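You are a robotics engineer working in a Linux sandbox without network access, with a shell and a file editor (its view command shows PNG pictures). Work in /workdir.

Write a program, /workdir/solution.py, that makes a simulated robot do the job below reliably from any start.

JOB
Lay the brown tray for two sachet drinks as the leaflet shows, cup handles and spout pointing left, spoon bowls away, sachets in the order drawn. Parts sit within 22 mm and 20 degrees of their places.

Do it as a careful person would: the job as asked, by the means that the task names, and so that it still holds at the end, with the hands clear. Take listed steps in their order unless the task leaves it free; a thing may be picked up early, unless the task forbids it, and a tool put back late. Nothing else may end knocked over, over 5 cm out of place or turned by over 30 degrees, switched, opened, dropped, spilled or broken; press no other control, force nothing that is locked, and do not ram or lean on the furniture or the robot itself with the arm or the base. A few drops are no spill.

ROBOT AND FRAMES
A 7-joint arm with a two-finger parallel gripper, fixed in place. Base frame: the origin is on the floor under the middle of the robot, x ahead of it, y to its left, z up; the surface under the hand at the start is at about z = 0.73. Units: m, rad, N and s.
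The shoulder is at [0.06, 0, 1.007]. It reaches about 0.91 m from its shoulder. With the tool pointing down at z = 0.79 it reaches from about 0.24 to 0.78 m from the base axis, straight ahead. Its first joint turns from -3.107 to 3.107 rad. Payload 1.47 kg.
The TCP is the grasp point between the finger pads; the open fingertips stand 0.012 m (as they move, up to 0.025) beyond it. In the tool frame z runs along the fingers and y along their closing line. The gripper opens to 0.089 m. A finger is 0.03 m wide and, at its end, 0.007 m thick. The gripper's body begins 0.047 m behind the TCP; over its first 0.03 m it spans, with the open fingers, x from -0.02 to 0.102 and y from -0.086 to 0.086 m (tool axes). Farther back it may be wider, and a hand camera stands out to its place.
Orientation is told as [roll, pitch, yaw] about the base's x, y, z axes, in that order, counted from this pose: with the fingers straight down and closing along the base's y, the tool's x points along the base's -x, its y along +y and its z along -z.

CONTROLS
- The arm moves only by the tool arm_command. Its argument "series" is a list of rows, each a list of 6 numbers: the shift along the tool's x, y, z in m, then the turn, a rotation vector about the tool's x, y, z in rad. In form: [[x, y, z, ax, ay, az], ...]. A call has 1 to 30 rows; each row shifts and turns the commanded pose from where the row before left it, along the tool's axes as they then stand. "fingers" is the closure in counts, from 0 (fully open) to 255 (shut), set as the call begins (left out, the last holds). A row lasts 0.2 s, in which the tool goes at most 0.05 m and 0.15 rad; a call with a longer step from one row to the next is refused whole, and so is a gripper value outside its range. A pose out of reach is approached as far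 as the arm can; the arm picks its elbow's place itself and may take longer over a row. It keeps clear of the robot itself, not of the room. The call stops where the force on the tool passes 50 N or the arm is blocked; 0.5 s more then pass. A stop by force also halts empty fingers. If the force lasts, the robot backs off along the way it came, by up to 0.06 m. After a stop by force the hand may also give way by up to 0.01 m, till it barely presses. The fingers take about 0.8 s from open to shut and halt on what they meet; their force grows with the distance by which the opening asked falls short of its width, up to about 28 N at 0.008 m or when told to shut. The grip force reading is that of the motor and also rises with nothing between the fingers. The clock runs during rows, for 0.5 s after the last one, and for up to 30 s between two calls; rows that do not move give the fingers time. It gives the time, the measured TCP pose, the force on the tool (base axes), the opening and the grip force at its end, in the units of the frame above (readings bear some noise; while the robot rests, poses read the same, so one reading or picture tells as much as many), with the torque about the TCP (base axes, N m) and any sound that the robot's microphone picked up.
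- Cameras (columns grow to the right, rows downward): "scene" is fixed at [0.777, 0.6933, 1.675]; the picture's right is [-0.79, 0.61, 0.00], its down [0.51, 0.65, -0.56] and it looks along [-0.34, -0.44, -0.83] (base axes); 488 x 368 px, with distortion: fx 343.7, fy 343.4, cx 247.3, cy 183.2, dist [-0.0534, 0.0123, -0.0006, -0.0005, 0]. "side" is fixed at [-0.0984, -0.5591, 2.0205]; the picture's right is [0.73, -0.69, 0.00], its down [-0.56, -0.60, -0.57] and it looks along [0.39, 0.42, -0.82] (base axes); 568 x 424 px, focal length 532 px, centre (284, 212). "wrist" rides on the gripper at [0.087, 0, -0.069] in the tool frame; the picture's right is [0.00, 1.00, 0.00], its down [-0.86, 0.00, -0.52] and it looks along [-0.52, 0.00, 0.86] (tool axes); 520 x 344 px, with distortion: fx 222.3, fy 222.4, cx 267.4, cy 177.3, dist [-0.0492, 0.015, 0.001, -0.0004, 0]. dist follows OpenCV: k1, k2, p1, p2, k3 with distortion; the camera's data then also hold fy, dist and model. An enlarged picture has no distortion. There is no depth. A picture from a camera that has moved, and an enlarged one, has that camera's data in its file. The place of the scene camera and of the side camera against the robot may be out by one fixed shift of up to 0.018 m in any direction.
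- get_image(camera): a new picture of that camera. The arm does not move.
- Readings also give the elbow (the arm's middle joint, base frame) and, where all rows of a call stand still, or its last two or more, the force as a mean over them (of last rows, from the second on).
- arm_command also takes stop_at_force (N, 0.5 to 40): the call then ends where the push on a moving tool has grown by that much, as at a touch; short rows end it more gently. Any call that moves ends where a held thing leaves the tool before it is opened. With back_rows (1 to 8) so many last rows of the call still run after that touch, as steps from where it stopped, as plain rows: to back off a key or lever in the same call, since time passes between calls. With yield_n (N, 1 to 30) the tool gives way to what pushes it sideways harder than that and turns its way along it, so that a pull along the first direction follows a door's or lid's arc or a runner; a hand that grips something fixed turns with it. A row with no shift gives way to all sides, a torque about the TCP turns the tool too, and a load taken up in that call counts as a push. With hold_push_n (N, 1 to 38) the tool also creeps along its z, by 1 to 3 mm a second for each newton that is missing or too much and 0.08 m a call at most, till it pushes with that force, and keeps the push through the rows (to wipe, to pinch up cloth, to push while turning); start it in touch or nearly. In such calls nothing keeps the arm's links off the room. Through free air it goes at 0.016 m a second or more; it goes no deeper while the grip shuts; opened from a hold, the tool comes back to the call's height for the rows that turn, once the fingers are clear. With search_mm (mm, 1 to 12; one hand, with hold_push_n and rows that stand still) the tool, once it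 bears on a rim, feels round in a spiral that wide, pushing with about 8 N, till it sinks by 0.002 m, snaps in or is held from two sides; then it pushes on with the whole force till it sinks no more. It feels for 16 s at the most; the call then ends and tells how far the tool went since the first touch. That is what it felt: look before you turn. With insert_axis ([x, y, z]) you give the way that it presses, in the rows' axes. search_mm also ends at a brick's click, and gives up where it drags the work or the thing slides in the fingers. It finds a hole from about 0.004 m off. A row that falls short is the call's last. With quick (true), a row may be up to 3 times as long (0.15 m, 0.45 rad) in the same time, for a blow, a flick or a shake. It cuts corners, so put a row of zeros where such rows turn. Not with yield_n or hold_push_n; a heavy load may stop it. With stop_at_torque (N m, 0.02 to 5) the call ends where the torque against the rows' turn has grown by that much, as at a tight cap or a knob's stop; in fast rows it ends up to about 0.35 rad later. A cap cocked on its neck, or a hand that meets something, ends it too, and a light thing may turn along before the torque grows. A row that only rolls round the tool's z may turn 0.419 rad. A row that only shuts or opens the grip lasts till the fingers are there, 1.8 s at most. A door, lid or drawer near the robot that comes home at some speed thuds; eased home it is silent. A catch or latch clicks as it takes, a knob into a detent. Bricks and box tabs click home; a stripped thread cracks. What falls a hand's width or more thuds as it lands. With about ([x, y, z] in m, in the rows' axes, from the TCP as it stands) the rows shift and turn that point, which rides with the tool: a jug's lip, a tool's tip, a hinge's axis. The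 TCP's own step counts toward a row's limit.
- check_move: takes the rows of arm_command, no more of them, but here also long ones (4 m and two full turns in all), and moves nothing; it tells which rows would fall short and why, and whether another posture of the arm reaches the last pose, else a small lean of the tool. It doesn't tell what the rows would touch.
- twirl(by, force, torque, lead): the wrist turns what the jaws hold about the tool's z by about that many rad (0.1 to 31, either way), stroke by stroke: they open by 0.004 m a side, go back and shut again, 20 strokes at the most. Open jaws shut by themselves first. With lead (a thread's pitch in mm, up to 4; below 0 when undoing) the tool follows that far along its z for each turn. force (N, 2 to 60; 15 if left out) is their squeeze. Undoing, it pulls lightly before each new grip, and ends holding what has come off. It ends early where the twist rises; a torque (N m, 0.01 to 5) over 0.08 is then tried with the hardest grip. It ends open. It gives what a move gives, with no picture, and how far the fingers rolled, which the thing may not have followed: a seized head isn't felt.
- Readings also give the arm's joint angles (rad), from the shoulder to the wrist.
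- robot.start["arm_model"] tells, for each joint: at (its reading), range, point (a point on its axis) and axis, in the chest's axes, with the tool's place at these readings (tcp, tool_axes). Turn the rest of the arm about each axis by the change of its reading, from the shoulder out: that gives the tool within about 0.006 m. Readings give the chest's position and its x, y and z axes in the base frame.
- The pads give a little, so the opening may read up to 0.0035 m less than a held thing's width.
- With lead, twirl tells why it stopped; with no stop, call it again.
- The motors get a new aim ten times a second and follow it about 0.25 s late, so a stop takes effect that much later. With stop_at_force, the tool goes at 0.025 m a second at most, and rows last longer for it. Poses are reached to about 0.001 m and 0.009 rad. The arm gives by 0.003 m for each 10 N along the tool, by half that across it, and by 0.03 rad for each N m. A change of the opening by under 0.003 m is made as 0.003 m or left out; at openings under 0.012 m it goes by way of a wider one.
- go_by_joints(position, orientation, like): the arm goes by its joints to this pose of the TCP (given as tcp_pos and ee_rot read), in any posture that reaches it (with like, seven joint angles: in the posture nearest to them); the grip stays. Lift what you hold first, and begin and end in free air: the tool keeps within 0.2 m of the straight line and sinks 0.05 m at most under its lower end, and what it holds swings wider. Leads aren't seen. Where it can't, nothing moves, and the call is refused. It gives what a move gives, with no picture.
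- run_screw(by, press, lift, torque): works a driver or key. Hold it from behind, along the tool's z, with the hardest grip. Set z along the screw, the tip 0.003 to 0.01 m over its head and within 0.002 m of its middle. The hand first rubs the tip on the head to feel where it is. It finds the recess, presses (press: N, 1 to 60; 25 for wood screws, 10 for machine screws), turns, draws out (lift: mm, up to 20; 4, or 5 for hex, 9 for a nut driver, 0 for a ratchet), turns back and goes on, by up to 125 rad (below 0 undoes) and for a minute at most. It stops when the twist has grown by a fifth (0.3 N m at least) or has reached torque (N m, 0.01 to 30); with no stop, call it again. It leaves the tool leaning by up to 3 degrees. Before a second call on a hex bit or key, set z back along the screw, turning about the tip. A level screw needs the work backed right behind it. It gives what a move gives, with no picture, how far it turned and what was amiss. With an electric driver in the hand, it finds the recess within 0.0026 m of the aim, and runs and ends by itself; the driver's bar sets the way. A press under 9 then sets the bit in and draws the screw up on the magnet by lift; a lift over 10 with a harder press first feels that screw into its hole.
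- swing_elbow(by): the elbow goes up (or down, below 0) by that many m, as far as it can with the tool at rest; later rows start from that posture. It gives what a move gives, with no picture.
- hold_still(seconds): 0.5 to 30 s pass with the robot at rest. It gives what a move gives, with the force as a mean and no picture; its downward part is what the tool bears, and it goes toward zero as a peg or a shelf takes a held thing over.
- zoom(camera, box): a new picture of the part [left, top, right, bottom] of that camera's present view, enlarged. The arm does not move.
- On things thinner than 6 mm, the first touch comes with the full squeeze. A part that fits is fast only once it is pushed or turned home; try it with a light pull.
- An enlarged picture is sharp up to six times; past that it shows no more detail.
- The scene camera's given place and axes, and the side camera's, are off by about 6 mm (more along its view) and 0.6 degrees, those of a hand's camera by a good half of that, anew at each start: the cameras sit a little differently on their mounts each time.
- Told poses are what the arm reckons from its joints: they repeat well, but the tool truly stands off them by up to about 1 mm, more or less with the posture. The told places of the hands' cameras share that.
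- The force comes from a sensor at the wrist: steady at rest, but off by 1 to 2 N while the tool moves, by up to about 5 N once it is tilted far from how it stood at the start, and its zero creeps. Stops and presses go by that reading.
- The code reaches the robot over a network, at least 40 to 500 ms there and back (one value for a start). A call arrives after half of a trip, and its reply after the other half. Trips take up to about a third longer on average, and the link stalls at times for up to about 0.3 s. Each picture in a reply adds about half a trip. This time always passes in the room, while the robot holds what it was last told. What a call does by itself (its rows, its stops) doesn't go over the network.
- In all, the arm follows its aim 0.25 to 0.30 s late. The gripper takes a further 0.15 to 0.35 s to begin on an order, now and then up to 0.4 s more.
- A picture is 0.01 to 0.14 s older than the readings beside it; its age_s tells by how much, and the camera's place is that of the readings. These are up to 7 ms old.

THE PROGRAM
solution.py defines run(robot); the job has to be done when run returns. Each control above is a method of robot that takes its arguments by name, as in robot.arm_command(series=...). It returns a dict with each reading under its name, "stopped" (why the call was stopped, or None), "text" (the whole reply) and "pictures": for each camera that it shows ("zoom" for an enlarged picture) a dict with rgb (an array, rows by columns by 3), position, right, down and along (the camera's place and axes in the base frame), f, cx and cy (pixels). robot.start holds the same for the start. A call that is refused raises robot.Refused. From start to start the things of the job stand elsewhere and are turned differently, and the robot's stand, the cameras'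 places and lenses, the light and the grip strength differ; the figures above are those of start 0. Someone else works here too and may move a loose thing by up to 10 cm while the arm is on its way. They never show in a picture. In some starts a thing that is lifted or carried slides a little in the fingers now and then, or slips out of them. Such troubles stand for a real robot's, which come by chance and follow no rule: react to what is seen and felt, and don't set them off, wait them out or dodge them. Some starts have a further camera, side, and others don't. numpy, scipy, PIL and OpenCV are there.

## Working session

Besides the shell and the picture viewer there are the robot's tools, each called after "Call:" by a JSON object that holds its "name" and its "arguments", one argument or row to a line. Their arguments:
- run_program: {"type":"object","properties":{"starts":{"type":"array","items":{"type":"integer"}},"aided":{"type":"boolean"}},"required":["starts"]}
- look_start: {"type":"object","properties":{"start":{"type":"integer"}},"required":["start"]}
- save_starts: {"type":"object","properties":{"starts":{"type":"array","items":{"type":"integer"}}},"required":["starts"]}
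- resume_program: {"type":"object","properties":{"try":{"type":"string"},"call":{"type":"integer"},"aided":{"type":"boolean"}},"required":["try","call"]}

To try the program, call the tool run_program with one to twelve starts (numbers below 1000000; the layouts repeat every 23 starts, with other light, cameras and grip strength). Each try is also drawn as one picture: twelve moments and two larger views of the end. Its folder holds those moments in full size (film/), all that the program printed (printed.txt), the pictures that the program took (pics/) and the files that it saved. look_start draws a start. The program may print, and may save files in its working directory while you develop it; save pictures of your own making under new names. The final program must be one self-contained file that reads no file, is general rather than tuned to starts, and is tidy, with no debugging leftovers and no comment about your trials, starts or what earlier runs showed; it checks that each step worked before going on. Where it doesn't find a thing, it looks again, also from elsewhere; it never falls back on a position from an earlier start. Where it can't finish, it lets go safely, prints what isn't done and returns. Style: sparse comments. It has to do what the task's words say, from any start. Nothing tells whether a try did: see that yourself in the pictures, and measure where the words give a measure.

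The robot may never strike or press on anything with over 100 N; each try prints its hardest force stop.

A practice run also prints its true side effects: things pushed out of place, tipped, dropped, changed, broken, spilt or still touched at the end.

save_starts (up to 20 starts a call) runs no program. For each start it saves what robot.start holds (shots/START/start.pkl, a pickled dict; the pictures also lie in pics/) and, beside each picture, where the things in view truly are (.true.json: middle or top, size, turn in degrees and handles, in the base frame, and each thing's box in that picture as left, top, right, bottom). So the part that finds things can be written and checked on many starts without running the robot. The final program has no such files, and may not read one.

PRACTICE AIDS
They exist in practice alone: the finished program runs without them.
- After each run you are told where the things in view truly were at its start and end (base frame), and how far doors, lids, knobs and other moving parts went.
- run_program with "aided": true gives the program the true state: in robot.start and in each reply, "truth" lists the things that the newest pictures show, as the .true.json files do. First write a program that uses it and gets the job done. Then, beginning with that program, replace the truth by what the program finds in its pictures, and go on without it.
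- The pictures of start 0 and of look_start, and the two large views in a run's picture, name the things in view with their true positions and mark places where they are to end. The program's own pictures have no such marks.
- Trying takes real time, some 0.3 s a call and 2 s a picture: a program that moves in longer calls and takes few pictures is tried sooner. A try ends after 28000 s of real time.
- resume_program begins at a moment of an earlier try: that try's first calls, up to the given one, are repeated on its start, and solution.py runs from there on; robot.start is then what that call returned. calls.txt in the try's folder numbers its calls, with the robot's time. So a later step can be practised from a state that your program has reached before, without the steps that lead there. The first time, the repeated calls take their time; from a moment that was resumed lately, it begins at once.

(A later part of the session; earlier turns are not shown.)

```bash
cd /workdir; ls; wc -l src/*; cat src/a_base.py src/b_shapes.py
```

```text
colstat.py
core.py
data
diag.py
diag2.py
diag3.py
ev_close.py
exp_head.py
gather.py
geo.py
geo2.py
lib0.py
lib1.py
mk_truth.sh
mont.py
o1.txt
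o2.txt
offplan.py
pics
plan.py
runs
sh.py
shots
showg.py
side.py
solution.py
src
start0
stats.py
stats.txt
t1.py
truthjob.py
truthlib.py
vt.py
  112 src/a_base.py
  121 src/b_shapes.py
  107 src/c_kinds.py
   37 src/c_looks.py
   96 src/d_arm.py
   87 src/e_eyes.py
   85 src/f_plan.py
  128 src/g_job.py
  773 total
"""Lays the drinks tray for two as the leaflet shows it, finding every part with the wrist camera."""
import itertools
from dataclasses import dataclass, field, replace

import cv2
import numpy as np
from scipy.ndimage import map_coordinates, maximum_filter
from scipy.optimize import least_squares, minimize
from scipy.spatial.transform import Rotation

PI = np.pi
X, Y, UP = np.eye(3)
TABLE = 0.73
TRAY_FLOOR = TABLE + 0.005
HOVER = TABLE + 0.14
OPEN = 0.0888
TOOL_DOWN = np.diag([-1.0, 1.0, -1.0])


class Trouble(Exception):
    """A step did not work; the part is looked for and tried again."""


def turn(v):
    return Rotation.from_rotvec(v).as_matrix()


def rotvec(R):
    return Rotation.from_matrix(R).as_rotvec()


def rz(a):
    return turn(a * UP)


def norm(v):
    return np.linalg.norm(v, axis=-1)


def unit(v):
    return v / norm(v)[..., None]


def heading(a):
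    return np.stack([np.cos(a), np.sin(a), np.zeros_like(a)], axis=-1)


def azimuth(v):
    return np.arctan2(v[1], v[0])


def wrap(a, period=2 * PI):
    return (a + period / 2) % period - period / 2


def around(n):
    return np.arange(n) * 2 * PI / n


def tool(camera_side, tilt=0.0, towards=0.0):
    """Tool axes: the camera at heading `camera_side`, the fingers leaning by `tilt` to heading `towards`."""
    return turn(-tilt * heading(towards + PI / 2)) @ rz(camera_side + PI) @ TOOL_DOWN


def tip_reach(width):
    """How far the fingertips stand beyond the TCP at this opening."""
    return np.sqrt(0.055 ** 2 - (width / 2 - 0.009) ** 2) - 0.030


class Kinematics:
    def __init__(self, start):
        model, chest = start['arm_model'], np.array(start['chest position'])
        self.at = np.array(model['at'])
        self.point, self.axis = np.array(model['point']) + chest, unit(np.array(model['axis']))
        self.tcp = np.array(model['tcp']) + chest
        self.axes = Rotation.from_matrix(np.array(model['tool_axes']).T).as_matrix()
        self.cross = np.cross(np.eye(3), self.axis[:, None, :])
        self.shoulder = self.point[1]

    def forward(self, q):
        """For many postures: TCP, tool axes, and a point on and the direction of each joint's axis."""
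        d = (q - self.at)[..., None, None]
        steps = np.eye(3) + np.sin(d) * self.cross + (1 - np.cos(d)) * (self.cross @ self.cross)
        R, t = np.tile(np.eye(3), (len(q), 1, 1)), 0.0
        points, axes = np.empty((2, len(q), 7, 3))
        for i in range(7):
            points[:, i], axes[:, i] = R @ self.point[i] + t, R @ self.axis[i]
            R = R @ steps[:, i]
            t = points[:, i] - R @ self.point[i]
        return R @ self.tcp + t, R @ self.axes, points, axes

    def inverse(self, p, R):
        """Postures for many poses, and which poses are well within reach.

        The elbow stays up, and swings aside only where the last joint would come too near its stop.
        """
        low, high = [-2.4, -1.0, -1.0, 0.5, -2.9, 0.12, -99], [2.4, 1.9, 1.0, 3.0, 2.9, 2.9, 99]
        wrist = p - 0.25 * R[:, :, 2] - self.shoulder
        q = np.tile([0, 0.2, 0, 1.8, 0, 1.2, 0], (len(p), 1))
        q[:, 0] = np.arctan2(wrist[:, 1], wrist[:, 0])
        x = np.einsum('nij,ni->nj', self.forward(q)[1], R[:, :, 0])
        q[:, 6] = np.arctan2(x[:, 1], x[:, 0])
        for free, rounds in (([0, 1, 3, 4, 5, 6], 20), ([0, 1, 2, 3, 4, 5], 10)):
            for _ in range(rounds):
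                p_now, R_now, points, axes = self.forward(q)
                miss = np.hstack([p - p_now, 0.3 * rotvec(R @ R_now.transpose(0, 2, 1))])
                J = np.concatenate([np.cross(axes, p_now[:, None] - points), 0.3 * axes], axis=2)[:, free]
                step = np.linalg.solve(J @ J.transpose(0, 2, 1) + 2e-4 * np.eye(6), J @ miss[..., None])[..., 0]
                q[:, free] += step / np.maximum(1, np.abs(step).max(axis=1, keepdims=True) / 0.35)
                q = np.clip(q, low, high)
            q[:, 6] = np.clip(wrap(q[:, 6]), -2.95, 2.95)
        return q, norm(miss) < 5e-4


# Shapes: what the hand must keep clear of

@dataclass
class Solid:
    middle: np.ndarray
    half: np.ndarray
    round: bool = False
    lean: float = 0.0

    def distance(self, points):
        v = points @ turn(self.lean * Y) - self.middle
        d = np.abs(v) - self.half
        if self.round:
            d = np.stack([norm(v[..., :2]) - self.half[0], d[..., 2]], axis=-1)
        return norm(np.maximum(d, 0)) + np.minimum(d.max(axis=-1), 0)

    def balls(self, pad=0.0):
        """Rows of x, y, z, radius that fill the solid."""
        r = self.half.min()
        steps = [np.linspace(r - h, h - r, min(5, int(np.ceil(h / r - 0.01)))) for h in self.half]
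        return np.array([[*(self.middle + at), r + pad] for at in itertools.product(*steps)])


def block(*sides, **options):
    """A box from its sides in mm; a single number stands for minus to plus that much."""
    ends = np.array([s if isinstance(s, tuple) else (-s, s) for s in sides]) / 1000
    return Solid(ends.mean(axis=1), (ends[:, 1] - ends[:, 0]) / 2, **options)


def drum(radius, bottom, top):
    return block(radius, radius, (bottom, top), round=True)


FINGERTIP = np.vstack([block(15, (0, 7), (-18, 0)).balls(), block(15, (0, 12), (-40, -18)).balls()])
FINGER = np.vstack([block(15, (0, 20), (-60, -40)).balls(0.002), block(15, (8, 34), (-78, -54)).balls(0.002)])
KNUCKLE = block(15, (31, 57), (-64, -38)).balls(0.002)
PALM = np.vstack([s.balls(0.004) for s in (
    block(22, 54, (-100, -47)), block(37, 54, (-170, -96)), block(45, 45, (-300, -170)),
    block((72, 113), 17, (-100, -60)), block((30, 95), 17, (-145, -100)), block((-56, -20), 20, (-140, -85)))])
TIPS = 2 * len(FINGERTIP)


def hand(width):
    """Balls that cover the hand in the tool's frame, those of the fingertips first."""
    shift = [0, width / 2, tip_reach(width), 0]
    moving = FINGERTIP + shift, FINGER + shift, KNUCKLE + [0, 0.33 * width, -0.28 * width, 0]
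    return np.vstack([balls * [1, side, 1, 1] for balls in moving for side in (1, -1)] + [PALM])


def posed(balls, p, R):
    """The balls at each of many poses."""
    centres = balls[..., :3] @ R.transpose(0, 2, 1) + p[:, None]
    return np.concatenate([centres, np.broadcast_to(balls[..., 3:], centres[..., :1].shape)], axis=-1)


def clearance(balls, things, held=None):
    """For each set of balls, the gap to the table and the things; the fingertips may touch the grip of `held`."""
    centres, radii = balls[..., :3], balls[..., 3]
    gaps = np.minimum(0.04, centres[..., 2] - radii - TABLE + 0.006)
    for thing in things:
        near = np.nonzero(((centres - thing.p) ** 2).sum(axis=-1) < (thing.kind.extent + 0.04 + radii) ** 2)
        local = thing.local(centres[near])
        for i, solid in enumerate(thing.kind.solids):
            gap = solid.distance(local) - radii[near]
            if thing is held and i == 0:
                gap[near[1] < TIPS] = np.inf
            gaps[near] = np.minimum(gaps[near], gap)
    return gaps.min(axis=-1)


@dataclass
class Grip:
    """A pose of the tool in a part's frame; the fingers slide in from `back` and draw the part out by `pull`."""
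    p: np.ndarray
    R: np.ndarray
    opening: float
    width: float
    cost: float
    back: tuple = (0, 0, 0)
    pull: tuple = (0, 0, 0)
    skew: float = 0.0

    @property
    def release(self):
        return min(self.opening, self.width + 0.012)


def pinches(closings, opening, width, low, radius=0.0, tilts=(0, 12, 22, 32, 42, 52, -15, -30), cost=0.0, pull=0.01):
    """Grips on upright faces `radius` from the middle, closing along given headings, with the tips down to `low`."""
    grips = []
    for closing, side, tilt in itertools.product(np.radians(closings), (PI / 2, -PI / 2), np.radians(tilts)):
        R = tool(closing + side, tilt, closing + side)
        pad = radius * heading(closing) + (low + 0.015 * (abs(np.sin(tilt)) + np.cos(tilt))) * UP
        grips.append(Grip(pad - (tip_reach(width) - 0.015) * R[:, 2], R, opening, width,
                          cost + max(tilt, -2.5 * tilt), pull=pull * UP))
    return grips


def saucer_grips():
    """One finger slides in under the rim from the side, the other lies on it."""
    grips = []
    for way, side, (tilt, cost) in itertools.product(around(24), (PI / 2, -PI / 2), ((0.87, 0), (0.75, 0.6))):
        R = tool(way + side, tilt, way)
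        up = np.sin(tilt) * UP + np.cos(tilt) * heading(way)
        depth = (0.013 - 0.007 * np.sin(tilt)) / np.cos(tilt)
        p = 0.0145 * UP - 0.0725 * heading(way) + (depth - tip_reach(0.016)) * R[:, 2] + 0.008 * up
        grips.append(Grip(p, R, 0.016, 0.006, cost, back=-0.025 * heading(way) + 0.001 * UP))
    return grips


def spoon_grips():
    """Across the bowl, from beyond its tip; a little askew only where the arm reaches no other way."""
    grips = []
    for slope, side, skew in itertools.product(np.radians([50, 35, 65, 80, 95, 110]), (PI, 0), (0, 0.15, -0.15, 0.28, -0.28)):
        R = tool(side, slope, PI) @ turn(skew * X)
        p = 0.006 * np.array([-np.cos(slope), 0, np.sin(slope)]) - (tip_reach(0.038) - 0.009) * R[:, 2]
        grips.append(Grip(p, R, 0.05, 0.038, abs(slope - 0.87) + 0.6 * (side == 0) + 20 * abs(skew),
                          back=-0.03 * R[:, 2], pull=(0.03, 0, 0), skew=skew))
    return grips
```

```bash
cd /workdir; cat src/c_looks.py src/c_kinds.py src/d_arm.py
```

```text
# Looks: what the camera should see. A colour is (log green, log blue/green, log red/green), less that of the table.

def edges(points, normals, contrast, signed=True, drop=0):
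    """Rows of edge tests: a point in mm, the way out of the thing, and weights for the colour step into it.

    Where the wall below an edge has the thing's own colour and faces the camera, the outline lies `drop` mm lower.
    """
    points = np.array(points, float)
    rest = np.tile([*contrast, signed, drop / 1000], (len(points), 1))
    return np.hstack([points / 1000, np.broadcast_to(unit(np.array(normals, float)), points.shape), rest])


def circle(radius, z, n=8):
    return radius * heading(around(n) + 0.1) + z * UP


def ring(radius, z, contrast, n=32, **options):
    return edges(circle(radius, z, n), circle(1, 0, n), contrast, **options)


def sides(start, end, n, across, contrast, **options):
    """A straight edge and its mirror image across the axis `across`."""
    points = np.linspace(start, end, n)
    return np.vstack([edges(points, across, contrast, **options),
                      edges(points * (1 - 2 * across), -across, contrast, **options)])


def oblong(x, y, z, n, contrast, **options):
    return np.vstack([sides((x, -0.85 * y, z), (x, 0.85 * y, z), n, X, contrast, **options),
                      sides((-0.85 * x, y, z), (0.85 * x, y, z), n, Y, contrast, **options)])


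def patches(points, colour):
    """Rows of colour tests: a point in mm, the colour expected there and its spread."""
    return np.hstack([np.array(points) / 1000, np.tile(np.ravel(colour), (len(points), 1))])


# The things of the job. A thing's frame sits in the middle of its foot, a spoon's in the middle of its bowl.

@dataclass(eq=False)
class Kind:
    name: str
    turns: int
    solids: list
    edges: list
    patches: list
    grips: list = ()
    sag: float = 0.0

    def __post_init__(self):
        self.edges, self.patches = np.float32(np.vstack(self.edges)), np.float32(np.vstack(self.patches))
        self.extent = max(norm(np.abs(s.middle) + s.half) for s in self.solids)
        self.top = max(s.middle[2] + s.half[2] for s in self.solids)


@dataclass(eq=False)
class Thing:
    kind: Kind
    p: np.ndarray
    R: np.ndarray
    score: float = 0.0

    @property
    def yaw(self):
        return azimuth(self.R[:, 0])

    def world(self, points):
        return np.asarray(points) @ self.R.T + self.p

    def local(self, points):
        return (points - self.p) @ self.R


ROUND = 24
SPOON_HANDLE = 0.145
KNOB_GRIPS = pinches(range(0, 180, 15), 0.036, 0.015, 0.0135)

CHINA, PAPER = ((0.15, 0.16, -0.06), (0.9, 0.13, 0.08)), ((0.2, 0.28, -0.08), (0.9, 0.13, 0.08))
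STEEL, BLACK = ((-0.5, 0.34, -0.13), (1.1, 0.17, 0.1)), ((-1.25, 0.34, -0.11), (0.7, 0.2, 0.12))
BLUE, DEEP_BLUE = ((-0.35, 0.78, -0.48), (0.6, 0.33, 0.3)), ((-1.5, 0.75, -0.35), (0.8, 0.33, 0.35))
WOOD, BROWN = ((-0.2, -0.08, 0.08), (1.0, 0.16, 0.09)), ((-0.8, 0.12, 0.1), (0.7, 0.3, 0.22))
GLOOM = ((-2.4, 0.1, 0.0), (1.1, 0.6, 0.4))
FLAVOURS = {'orange': ((-0.6, -0.7, 0.5), (1.2, 0.6, 0.3)), 'lemon': ((-0.2, -1.1, 0.08), (1.2, 0.75, 0.2)),
            'berry': ((-1.2, 0.8, 0.42), (1.2, 0.55, 0.35))}
PALER, GREYER, BLUER, DARKER = (6, 14, -14), (0, 7, -12), (0, 4, -4), (-5, 0, 0)

TRAY = Kind(
    'tray', 2, [block((-146, -137), 225, (0, 20)), block((137, 146), 225, (0, 20)),
                block(145, (-226, -217), (0, 20)), block(145, (217, 226), (0, 20))],
    [oblong(145, 225, 18, 16, (-4, 0, 10))], [patches(circle(1, 0, 12) * [110, 190, 0] + 5 * UP, BROWN)])
LEAFLET = Kind(
    'leaflet', 1, [block((0, 40), 211, (0, 298), lean=0.47), block((70, 195), 211, (0, 130)), block((125, 165), 211, (0, 255))],
    [edges(np.linspace((0, -200, 0), (0, 200, 0), 20), -X, PALER), sides((5, 210, 10), (65, 210, 128), 10, Y, (4, 6, 0))],
    [patches([(25, y, 50) for y in (-206, -194, -4, 194, 206)] + [(2, y, 4) for y in (-150, -50, 50, 150)], PAPER)])
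BEAKER = Kind(
    'spoon beaker', ROUND, [drum(42, 0, 100)], [ring(37, 100, (-6, 0, 0)), ring(41.5, 100, (5, 15, 25), signed=False)],
    [patches(circle(17, 85), GLOOM), patches(circle(39.5, 100), WOOD)])
HOLDER = Kind(
    'sachet holder', 2, [block(37, 50, (0, 32))], [oblong(37, 50, 32, 8, (-3, 5, 0), drop=32)],
    [patches([(x, y, 32) for x in (-34, 34) for y in (-45, -16, 16, 45)] + [(0, -45, 32), (0, 45, 32)], BLACK)])
SPOON = Kind(
    'spoon', 1, [drum(15, -7, 1), block(27, 7, (-6, 1)), block((-146, -27), 6, (-5, 6))],
    [edges(circle(1, 0, 30) @ [[29.5, 0, -1.6], [0, 19, 0], [0, 0, 0]], circle(1, 0, 30) * [19, 29.5, 0], GREYER),
     sides((-34, 4, 3), (-43, 3.5, 5), 2, Y, (3, 6, 10), signed=False),
     sides((-52, 3.3, 6), (-130, 7.6, 0), 9, Y, (3, 6, 10), signed=False)],
    [patches(circle(12, 0), STEEL)], spoon_grips())
SAUCER = Kind(
    'saucer', ROUND, [drum(73, 0, 18)], [ring(72.5, 17.5, PALER, 48)], [patches(circle(62, 14, 12), CHINA)],
    saucer_grips(), sag=0.05)
CUP = Kind(
    'cup', 1, [drum(47, 0, 60), block((45, 75), 8, (14, 56))],
    [ring(47, 60, PALER), ring(42, 60, (-8, -14, 14), 16), sides((53, 7.5, 55), (70, 7.5, 51), 5, Y, (4, 10, -10))],
    [patches(circle(44.5, 60), CHINA), patches([(56, 0, 56), (62, 0, 56), (68, 0, 54)], CHINA)],
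    pinches(range(60, 301, 20), 0.032, 0.007, 0.036, radius=0.0425, tilts=(0, 12, 22)))
POT = Kind(
    'pot', 1, [drum(35, 0, 92), block((-72, -33), 5, (18, 86)), block((33, 66), 6, (40, 89))],
    [ring(32.5, 92, GREYER), ring(30, 92, DARKER, 16), sides((-44, 5, 80), (-67, 5, 78), 6, Y, (-2, 6, -8)),
     sides((46, 4, 68), (61, 4, 84), 2, Y, GREYER)],
    [patches(circle(22, 92), STEEL), patches([(-45, 0, 82), (-55, 0, 82), (-66, 0, 80), (-70, 0, 74)], BLACK)],
    pinches(range(45, 136, 15), OPEN, 0.066, 0.062) + pinches(range(45, 136, 15), OPEN, 0.066, 0.073, cost=0.5))
POT_LID = Kind(
    'pot lid', ROUND, [drum(8, 11, 27), drum(34, 0, 10)], [ring(34, 7.3, GREYER), ring(7.5, 27, DARKER, 10)],
    [patches(circle(24, 9), STEEL), patches(circle(3, 27, 3), BLACK)], KNOB_GRIPS)
BOWL = Kind(
    'sugar bowl', ROUND, [drum(29, 0, 55)], [ring(29, 55, (0, 3, -6)), ring(25, 55, (-3, 0, 3))],
    [patches(circle(27, 55), BLUE), patches(circle(13, 55), DEEP_BLUE)],
    pinches(range(0, 180, 15), 0.076, 0.058, 0.026) + pinches(range(0, 180, 15), 0.07, 0.058, 0.039, cost=0.6))
BOWL_LID = Kind(
    'sugar lid', ROUND, [drum(8, 11, 27), drum(29, 0, 10)], [ring(29.1, 7.3, BLUER, 48)],
    [patches(circle(20, 9), BLUE), patches(circle(11, 10, 5), BLUE)], KNOB_GRIPS)
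RACK = Kind(
    'rack', 2, [block(37, 46, (0, 32))],
    [oblong(36.7, 46, 32, 4, (4, 15, 25), signed=False)]
    + [oblong(33.7, 7.1, 32, 4, DARKER) + np.r_[0, y, np.zeros(9)] for y in (-0.032, 0, 0.032)],
    [patches([(x, y, 32) for x in (-24, -8, 8, 24) for y in (-16, 16)], WOOD)],
    pinches([0], OPEN, 0.074, 0.014) + pinches([90], 0.057, 0.052, 0.023, cost=2.5))
SACHETS = {flavour: Kind(
    f'{flavour} sachet', 2, [block(33, 4.5, (0, 82))],
    [sides((29.2, 0, 42), (29.2, 0, 73), 8, X, towards), edges(np.linspace((-26, 0, 77), (26, 0, 77), 10), UP, towards)],
    [patches([(x, 0, z) for x in (-26, 26) for z in (45, 55, 65)] + [(-12, 0, 71), (12, 0, 71)], FLAVOURS[flavour])],
    pinches([90], 0.022, 0.006, 0.054, tilts=(0, 12, 22, 32, -12, -24), pull=0.032))
    for flavour, towards in (('orange', (0, -3, 4)), ('lemon', (0, -3, 0)), ('berry', (0, 2, 5)))}


# Motion

class Arm:
    def __init__(self, robot):
        self.robot, self.model = robot, Kinematics(robot.start)
        self.read(robot.start)

    def read(self, reply):
        self.p, self.q = np.array(reply['tcp_pos']), np.array(reply['joint angles'])
        self.R = Rotation.from_euler('xyz', reply['ee_rot']).as_matrix() @ TOOL_DOWN
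        self.width = reply['width']
        return not reply.get('stopped')

    def move(self, points, axes=None, step=0.035, **options):
        """Goes straight from point to point; tells whether the tool got there."""
        rows, p, R = [], self.p, self.R
        for p_next, R_next in zip(points, [R] * len(points) if axes is None else axes):
            spin = rotvec(R.T @ R_next)
            n = int(max(norm(p_next - p) / step, norm(spin) / 0.13)) + 1
            rows += [np.r_[(p_next - p) @ R @ turn(spin * i / n), spin] / n for i in range(n)]
            p, R = p_next, R_next
        calls = np.array_split(np.array(rows), (len(rows) + 29) // 30)
        return all(self.read(self.robot.arm_command(series=series.tolist(), **options)) for series in calls)

    def feel(self, points, axes=None, force=5, step=0.005):
        """Goes slowly and stops at a touch."""
        return self.move(points, axes, step, stop_at_force=force)

    def grip(self, width):
        counts = int(np.interp(width, [0, 0.0192, 0.044, OPEN], [255, 200, 128, 0]))
        self.read(self.robot.arm_command(series=[[0] * 6] * 2, fingers=counts))

    def swing(self, q):
        (p,), (R,), _, _ = self.model.forward(q[None])
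        angles = Rotation.from_matrix(R @ TOOL_DOWN).as_euler('xyz')
        return self.read(self.robot.go_by_joints(position=p.tolist(), orientation=angles.tolist(), like=q.tolist()))

    def room(self, q, balls, things, held=None):
        """The clearance of the hand and the forearm in many postures."""
        p, R, joints, _ = self.model.forward(q)
        forearm = np.linspace(joints[:, 3], joints[:, 5], 6, axis=1)
        forearm = np.concatenate([forearm, np.full((len(q), 6, 1), 0.07)], axis=2)
        return clearance(np.concatenate([posed(balls, p, R), forearm], axis=1), things, held)

    def rate(self, paths, R, balls, things, held=None):
        """For many short paths: a cost that grows as reach and room get tight, and the first postures."""
        n, k = paths.shape[:2]
        ends = self.model.inverse(paths[:, [0, -1]].reshape(-1, 3), np.repeat(R, 2, axis=0))
        q, reached = ends[0].reshape(n, 2, 7), ends[1].reshape(n, 2).all(axis=1)
        good = np.nonzero(reached & (np.abs(q[:, 0] - q[:, 1]).max(axis=1) < 1.2) & (q[..., 1].min(axis=1) > -0.6))[0]
        balls = np.broadcast_to(balls, (n, *balls.shape[-2:]))[good]
        gap = self.room(q[good, 1], balls, things, held)
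        for i in range(k - 1):
            gap = np.minimum(gap, clearance(posed(balls, paths[good, i], R[good]), things, held))
        cost = np.full(n, np.inf)
        cost[good] = np.where(gap > 0, 3 * np.maximum(0, 1 - gap / 0.008) ** 2, np.inf) - 10 * gap
        return cost + 0.1 * np.abs(q[:, 0, 6]) + 0.2 * np.abs(q[:, 0, 4]), q[:, 0]

    def travel(self, q, things):
        """Swings the empty hand to a posture, drawing the arm in on the way where that keeps it clear."""
        balls = hand(self.width)
        wanted = min(0.025, self.room(np.array([self.q, q]), balls, things).min() - 0.003)
        for tuck, stops in itertools.product((0, 0.15, 0.3, 0.5, 0.8), ([(self.q + q) / 2], [self.q, q])):
            stops = [np.r_[s[0], max(s[1] - tuck, min(s[1], -0.4)), s[2:]] for s in stops] if tuck else []
            way = np.linspace([self.q, *stops], [*stops, q], 25).reshape(-1, 7)
            if self.room(way, balls, things).min() > wanted:
                break
        else:
            raise Trouble('no free way for the hand')
        if not all(self.swing(stop) for stop in [*stops, q]):
            raise Trouble('the arm was stopped on its way')

    def carry_way(self, start, R_start, end, R_end, balls, things):
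        """A low and free way for a held part that turns it about the vertical; None if there is none."""
        change = Rotation.from_matrix(R_end @ R_start.T).as_quat()
        twist = wrap(2 * np.arctan2(change[2], change[3]))
        rest = rotvec(R_start.T @ rz(-twist) @ R_end)
        share = np.linspace(0, 1, 21)
        flat = np.array([start, end]) * [1, 1, 0]
        middle = flat.mean(axis=0)
        vias = [[middle], [[0.42, middle[1], 0]], [[0.5, start[1], 0]], [[0.45, start[1], 0], [0.45, end[1], 0]]]
        spins = (twist, twist - np.copysign(2 * PI, twist))
        for rise in np.arange(0.04, 0.21, 0.02):
            for via, spin in itertools.product(vias, spins):
                corners = np.vstack([flat[0], via, flat[1]]) + (max(start[2], end[2]) + rise) * UP
                run = np.r_[0, np.cumsum(norm(np.diff(corners, axis=0)) + 1e-4)]
                points = np.column_stack([np.interp(share * run[-1], run, c) for c in corners.T])
                axes = turn(np.outer(share, spin * UP)) @ R_start @ turn(np.outer(share, rest))
                if clearance(posed(balls, points, axes), things).min() < 0.014:
                    continue
                q, reached = self.model.inverse(points, axes)
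                if reached.all() and np.abs(np.diff(q, axis=0)).max() < 0.6 and self.room(q, balls, things).min() > 0.01:
                    return points, axes
        return None
```

```bash
cd /workdir; cat src/e_eyes.py src/f_plan.py src/g_job.py
```

```text
# Seeing

class View:
    def __init__(self, picture):
        logs = np.log(cv2.GaussianBlur(picture['rgb'].astype(np.float32), (0, 0), 0.8) + 6)
        self.colours = logs @ np.float32([[0, 0, 1], [1, -1, -1], [0, 1, 0]])
        self.p, self.R = np.array(picture['position']), np.column_stack([picture[k] for k in ('right', 'down', 'along')])
        self.f, self.centre = picture['f'], np.array([picture['cx'], picture['cy']])


class Eyes:
    """Fits the looks of things to pictures."""

    def __init__(self):
        self.mount = np.zeros(6)
        self.table = np.zeros(3, np.float32)

    def camera(self, view):
        return view.p + view.R @ self.mount[:3], view.R @ turn(self.mount[3:])

    def sample(self, view, points):
        """The colours at rows of points; not a number outside the picture."""
        p, R = self.camera(view)
        v = (points - np.float32(p)) @ np.float32(R)
        pixels = np.float32(v[..., :2] * (view.f / np.maximum(v[..., 2:], 0.01)) + np.float32(view.centre))
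        return cv2.remap(view.colours, pixels, None, cv2.INTER_LINEAR, borderValue=(np.nan,) * 3) - self.table

    def score(self, views, kind, p, R, gap, every=1):
        """For many poses, from 0 to 1: how well the colours, and the steps `gap` to either side of the edges, fit."""
        tests, spots = kind.edges[::every], kind.patches[::every]
        p, axes = np.float32(p)[:, None], np.float32(R).transpose(0, 2, 1)
        points, normals, inner = tests[:, :3] @ axes + p, tests[:, 3:6] @ axes, spots[:, :3] @ axes + p
        fits = []
        for view in views:
            at = points
            if tests[:, 10].any():
                facing = ((np.float32(view.p) - points) * normals).sum(axis=-1) > 0
                at = points - (facing * tests[:, 10])[..., None] * axes[:, 2:]
            step = (self.sample(view, at - gap * normals) - self.sample(view, at + gap * normals)) * tests[:, 6:9]
            step = np.where(tests[:, 9] > 0, step.sum(axis=-1), norm(step))
            off = (self.sample(view, inner) - spots[:, 3:6]) / spots[:, 6:]
            fits.append(np.hstack([step / (1 + np.abs(step)), 1 / (1 + (off ** 2).sum(axis=-1) ** 2)]))
        fit = np.nansum(fits, axis=0) / np.maximum(1, np.isfinite(fits).sum(axis=0))
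        return fit[:, :len(tests)].mean(axis=1) * (0.2 + 0.8 * fit[:, len(tests):].mean(axis=1))

    def refine(self, views, thing, gaps=(0.003, 0.0018, 0.001), loose=False):
        """Climbs to the best fit nearby; the thing slides on its level unless it is `loose`."""
        kind, p, R = thing.kind, thing.p, thing.R
        free = [1, 1, loose, loose, loose, kind.turns != ROUND or loose and R[2, 2] < 0.9]
        moves = np.array(list(itertools.product(*[(0, -1, 1) if f else (0,) for f in free])), float)
        middle = kind.edges[:, :3].mean(axis=0)
        radius = norm(kind.edges[:, :3] - middle).mean()
        for gap, step in [(gap, gap / 2) for gap in gaps] + [(gaps[-1], gaps[-1] / 5)]:
            spins = turn(moves[:, 3:] * step / radius)
            for _ in range(12):
                places = p + R @ middle + step * moves[:, :3] - spins @ R @ middle
                scores = self.score(views, kind, places, spins @ R, gap)
                best = scores.argmax()
                p, R = places[best], spins[best] @ R
                if best == 0:
                    break
        return Thing(kind, p, R, scores[best])

    def search(self, views, kind, p, R, count=3, gap=0.003, **options):
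        """The best fits that grow from a great many poses, the best first."""
        if len(p) > 600:
            chunks = np.array_split(np.arange(len(p)), len(p) // 20000 + 1)
            rough = np.concatenate([self.score(views, kind, p[i], R[i], gap, every=3) for i in chunks])
            keep = np.argsort(-rough)[:np.clip(len(p) // 25, 600, 6000)]
            p, R = p[keep], R[keep]
        scores, found = self.score(views, kind, p, R, gap), []
        while len(found) < count and np.isfinite(scores.max()):
            best = scores.argmax()
            axes = turn(np.outer(around(48 if kind in (CUP, POT) else 1), UP)) @ R[best]
            spun = self.score(views, kind, np.tile(p[best], (len(axes), 1)), axes, gap)
            found.append(self.refine(views, Thing(kind, p[best], axes[spun.argmax()]), **options))
            scores[(norm(p - p[best]) < 0.012) & (R[:, :, 2] @ R[best, :, 2] > 0.9)] = -np.inf
        return sorted(found, key=lambda thing: -thing.score)


def grid(middle, reach, step, axes):
    """Poses on a level around a point: every place within reach with each of the axes."""
    x, y = np.meshgrid(*[np.arange(-r, r + step / 2, step) for r in np.broadcast_to(reach, 2)])
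    places = middle + np.column_stack([x.ravel(), y.ravel(), 0 * x.ravel()])
    return np.repeat(places, len(axes), axis=0), np.tile(np.float32(axes), (len(places), 1, 1))


# Choosing how to take a part and how to set it down

@dataclass
class Plan:
    grip: Grip
    posture: np.ndarray
    R: np.ndarray
    approach: np.ndarray
    pull: np.ndarray
    carry: tuple
    lower: tuple
    leave: np.ndarray


def ways_down(kind, grip, goal):
    """Ways to set a part down: the TCP's points and axes, the way out of the open fingers, and a cost."""
    if kind is SPOON:
        return spoon_ways_down(grip, goal)
    shifts, tilts = np.zeros((1, 3)), np.eye(3)[None]
    if kind in SACHETS.values():
        # One corner dips into the slot, finds its end, and the sachet then straightens up against it.
        tilts = turn(np.outer([0.28, 0.28, 0.28, 0, 0], Y))
        shifts = np.array([[26, 0, 34], [26, 0, 22], [32.5, 0, 22], [34.5, 0, 21], [34, 0, 0]]) / 1000 - tilts @ (0.0325 * X)
    return [(goal.p + (shifts + tilts @ grip.p) @ F.T, F @ tilts @ grip.R, F @ grip.back, 0.0)
            for F in goal.R @ turn(np.outer(around(kind.turns), UP))]


def spoon_ways_down(grip, goal):
    """The handle's end meets the tray first; the bowl then comes down on an arc, pivoting between the pads."""
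    R = grip.R @ turn(-grip.skew * X)
    p, slope, ways = R @ (grip.p @ grip.R), np.arccos(-R[2, 2]), []
    end = goal.world([-SPOON_HANDLE, 0, 0]) * [1, 1, 0] + (TRAY_FLOOR + 0.005) * UP
    for tilt in np.radians([48, 40, 32, 24, 16]):
        if 0 <= slope - tilt < 1.12:
            F = goal.R @ turn((tilt - slope) * Y)
            rises = np.linspace(max(slope - tilt, 0.06), 0.06, 8)
            arc = end + SPOON_HANDLE * np.column_stack([np.cos(rises), 0 * rises, np.sin(rises)]) @ goal.R.T
            ways.append((arc + F @ p, np.tile(F @ R, (8, 1, 1)), np.zeros(3), slope - tilt))
    return ways


def ways_up(part, p, R):
    """Poses over which the carrying can begin; the part may lean toward the robot as it rises, to stay in reach."""
    pivot = p - 0.09 * part.R[:, 0] if part.kind is SPOON else part.p
    return [(pivot + F @ (p - pivot), F @ R) for F in turn(np.outer([0, -0.15, -0.3], heading(azimuth(p) + PI / 2)))]


def make_plan(arm, part, goal, things):
    kind, grips = part.kind, part.kind.grips
    others = [t for t in things if t is not part]
    R = part.R @ np.array([g.R for g in grips])
    spots, backs = part.world([g.p for g in grips]), np.array([g.back for g in grips]) @ part.R.T
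    hands = np.array([hand(g.opening) for g in grips])
    outside = spots + backs
    hover = outside + np.maximum(0.03, HOVER - outside[:, 2:]) * UP
    approaches = np.stack([hover, (hover + outside) / 2, outside + 0.015 * UP, outside, spots], axis=1)
    costs, postures = arm.rate(approaches, R, hands, things, part)
    costs += [g.cost for g in grips] + 0.1 * np.abs(postures - arm.q).max(axis=1)

    usable = [i for i in np.argsort(costs) if np.isfinite(costs[i])]
    for first in range(0, len(usable), 10):
        options = [(i, *way) for i in usable[first:first + 10] for way in ways_down(kind, grips[i], goal)]
        if not options:
            continue
        index, lowers, axes, outs, extra = map(np.array, zip(*options))
        leaves = (lowers[:, -1] + outs)[:, None] + np.outer([0.002, 0.03, 0.07], UP)
        paths = np.concatenate([leaves[:, ::-1], lowers[:, :1], lowers[:, -1:]], axis=1)
        total, down = arm.rate(paths, axes[:, -1], np.array([hand(grips[i].release) for i in index]), others)
        total += costs[index] + extra + 0.1 * np.abs(down - postures[index]).max(axis=1)
        for j in [j for j in np.argsort(total) if np.isfinite(total[j])][:6]:
            i = index[j]
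            if clearance(posed(hand(grips[i].width), lowers[j], axes[j]), others).min() < 0:
                continue
            load = np.vstack([s.balls() for s in kind.solids])
            load = np.vstack([load, load - [0, 0, kind.sag, 0]])
            load[:, :3] = (load[:, :3] - grips[i].p) @ grips[i].R
            load = np.vstack([hand(grips[i].width), load])
            pull = spots[i] + part.R @ grips[i].pull
            for start in ways_up(part, pull, R[i]):
                carry = arm.carry_way(*start, lowers[j, 0], axes[j, 0], load, others)
                if carry:
                    return Plan(grips[i], postures[i], R[i], approaches[i], pull, carry, (lowers[j], axes[j]), leaves[j])
    raise Trouble(f'no way to move the {kind.name}')


# The job

@dataclass
class Step:
    name: str
    part: Thing
    base: Thing
    spot: tuple
    yaw: float = 0.0


class Job:
    def __init__(self, robot):
        self.robot, self.arm = robot, Arm(robot)
        self.lens = wrist = robot.start['pictures']['wrist']
        self.eye = (wrist['position'] - self.arm.p) @ self.arm.R
        self.eye_axes = self.arm.R.T @ np.column_stack([wrist['right'], wrist['down'], wrist['along']])
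        self.things = []

    def all(self, kind):
        return sorted((t for t in self.things if t.kind is kind), key=lambda t: -t.p[1])

    def snap(self, point, radius):
        """An enlarged picture around a point, from where the hand is."""
        v = ((point - self.arm.p) @ self.arm.R - self.eye) @ self.eye_axes
        rows, columns = self.lens['rgb'].shape[:2]
        half = np.clip(self.lens['f'] * radius * 1.1 / max(v[2], 0.05), rows / 12, 0.3 * rows) * np.array([1.5, 1])
        middle = self.lens['f'] * v[:2] / max(v[2], 0.05) + [self.lens['cx'], self.lens['cy']]
        middle = np.clip(middle, half, [columns, rows] - half)
        return self.view(self.robot.zoom(camera='wrist', box=np.r_[middle - half, middle + half].astype(int).tolist()))

    def look(self, point, radius, distance=0.3, slant=0.0, towards=None, sides=around(12)):
        """Brings the camera over a point, looking down or with a slant towards a heading, and takes a picture."""
        outward = azimuth(point - self.arm.model.shoulder)
        ray = self.eye_axes @ unit(np.array([0, -0.35, 1]))
        leans = np.array([0, 0.15, 0.3, 0.45, 0.6, 0.75])
        aim = turn(-slant * heading((outward if towards is None else towards) + PI / 2))
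        R = np.array([turn(-lean * heading(outward + PI / 2)) @ aim @ tool(side, np.arccos(ray[2]), side)
                      for lean in leans for side in sides])
        p = point - R @ (self.eye + distance * ray)
        cost, q = self.arm.rate(p[:, None], R, hand(self.arm.width) + [0, 0, 0, 0.02], self.things)
        cost += 6 * np.repeat(leans, len(sides)) + 0.2 * np.abs(q - self.arm.q).max(axis=1)
        if not np.isfinite(cost.min()):
            raise Trouble('no place to look from')
        self.arm.travel(q[cost.argmin()], self.things)
        return self.snap(point, radius)

    def goal(self, step):
        facing = self.tray.yaw if step.base.kind is not RACK else self.tray.yaw + wrap(step.base.yaw - self.tray.yaw, PI)
        return Thing(step.part.kind, step.base.p + rz(facing) @ step.spot / 1000, rz(facing + step.yaw))

    def sits(self, step):
        part, goal = step.part, self.goal(step)
        turned = 0 if part.kind.turns == ROUND else abs(wrap(part.yaw - goal.yaw, 2 * PI / part.kind.turns))
        return norm(part.p - goal.p) < 0.014 and turned < 0.25 and part.R[2, 2] > 0.9

    def lay(self, step):
        arm, part = self.arm, step.part
        self.locate(part)
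        goal = self.goal(step)
        plan = make_plan(arm, part, goal, self.things)
        grip = plan.grip
        self.note('plan', step, plan)
        arm.grip(grip.opening)
        arm.travel(plan.posture, self.things)
        if not (arm.feel(plan.approach[2:], [plan.R] * 3, step=0.004)):
            self.note('touched')
            arm.move(plan.approach[-2::-1])
            raise Trouble('the fingers met something')
        try:
            self.confirm(part)
        except Trouble:
            arm.move(plan.approach[-2::-1])
            raise
        arm.grip(0)
        self.note('shut')
        if abs(arm.width - grip.width) > 0.006 or arm.width < 0.001:
            arm.grip(grip.opening)
            arm.move(plan.approach[-2::-1])
            raise Trouble('the grip missed')
        points, axes = plan.carry
        if not (arm.move([plan.pull, points[0]], [plan.R, axes[0]], step=0.015) and arm.move(points[1:], axes[1:])):
            self.note('lost')
            raise Trouble('lost')
        self.note('carried')
        self.inhand()
        points, axes = plan.lower
        down = arm.feel([points[0] + (0.012 + part.kind.sag) * UP], axes[:1])
        self.note('down %s %s' % (down, (arm.p - points[0]) * 1000))
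        down = arm.feel(points, axes, force=18 if part.kind in (SAUCER, CUP) else 7, step=0.003)
        self.note('set %s %s' % (down, (arm.p - points[-1]) * 1000))
        arm.grip(grip.release)
        shift = arm.p - points[-1]
        arm.move(plan.leave[:1] + shift, step=0.008)
        arm.move([arm.p + max(0.05, HOVER - arm.p[2]) * UP], step=0.015)
        part.p, part.R = goal.p, goal.R

    def steps(self):
        tray = self.tray
        (rack,), (pot,), (bowl,) = self.all(RACK), self.all(POT), self.all(BOWL)
        saucers, cups = self.all(SAUCER), self.all(CUP)
        spoons = sorted(self.all(SPOON), key=lambda t: -t.R[2, 2])
        return [
            [Step('left saucer', saucers[0], tray, (-58, 137, 5)), Step('right saucer', saucers[1], tray, (-58, -73, 5)),
             Step('right spoon', spoons[0], tray, (14, -176, 15)), Step('left spoon', spoons[1], tray, (14, 34, 15)),
             Step('rack', rack, tray, (86, 143, 5)), Step('pot', pot, tray, (88, -45, 5), PI / 2),
             Step('sugar bowl', bowl, tray, (95, -172, 5))],
            [Step('left cup', cups[0], saucers[0], (0, 0, 5), PI / 2), Step('right cup', cups[1], saucers[1], (0, 0, 5), PI / 2),
             Step('sugar lid', self.all(BOWL_LID)[0], bowl, (0, 0, 49)), Step('pot lid', self.all(POT_LID)[0], pot, (0, 0, 86)),
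             *(Step(f'{f} sachet', self.sachets[f], rack, (0, 32 - 32 * i, 4)) for i, f in enumerate(self.order))]]

    def run(self):
        self.survey()
        for stage in self.steps():
            for step in stage:
                for _ in range(3):
                    try:
                        self.lay(step)
                        self.locate(step.part)
                        self.note('end', step)
                        if self.sits(step):
                            break
                    except Trouble as trouble:
                        print(step.name, trouble)
                        self.arm.grip(0.03)
                        self.arm.move([self.arm.p + 0.03 * UP])
```

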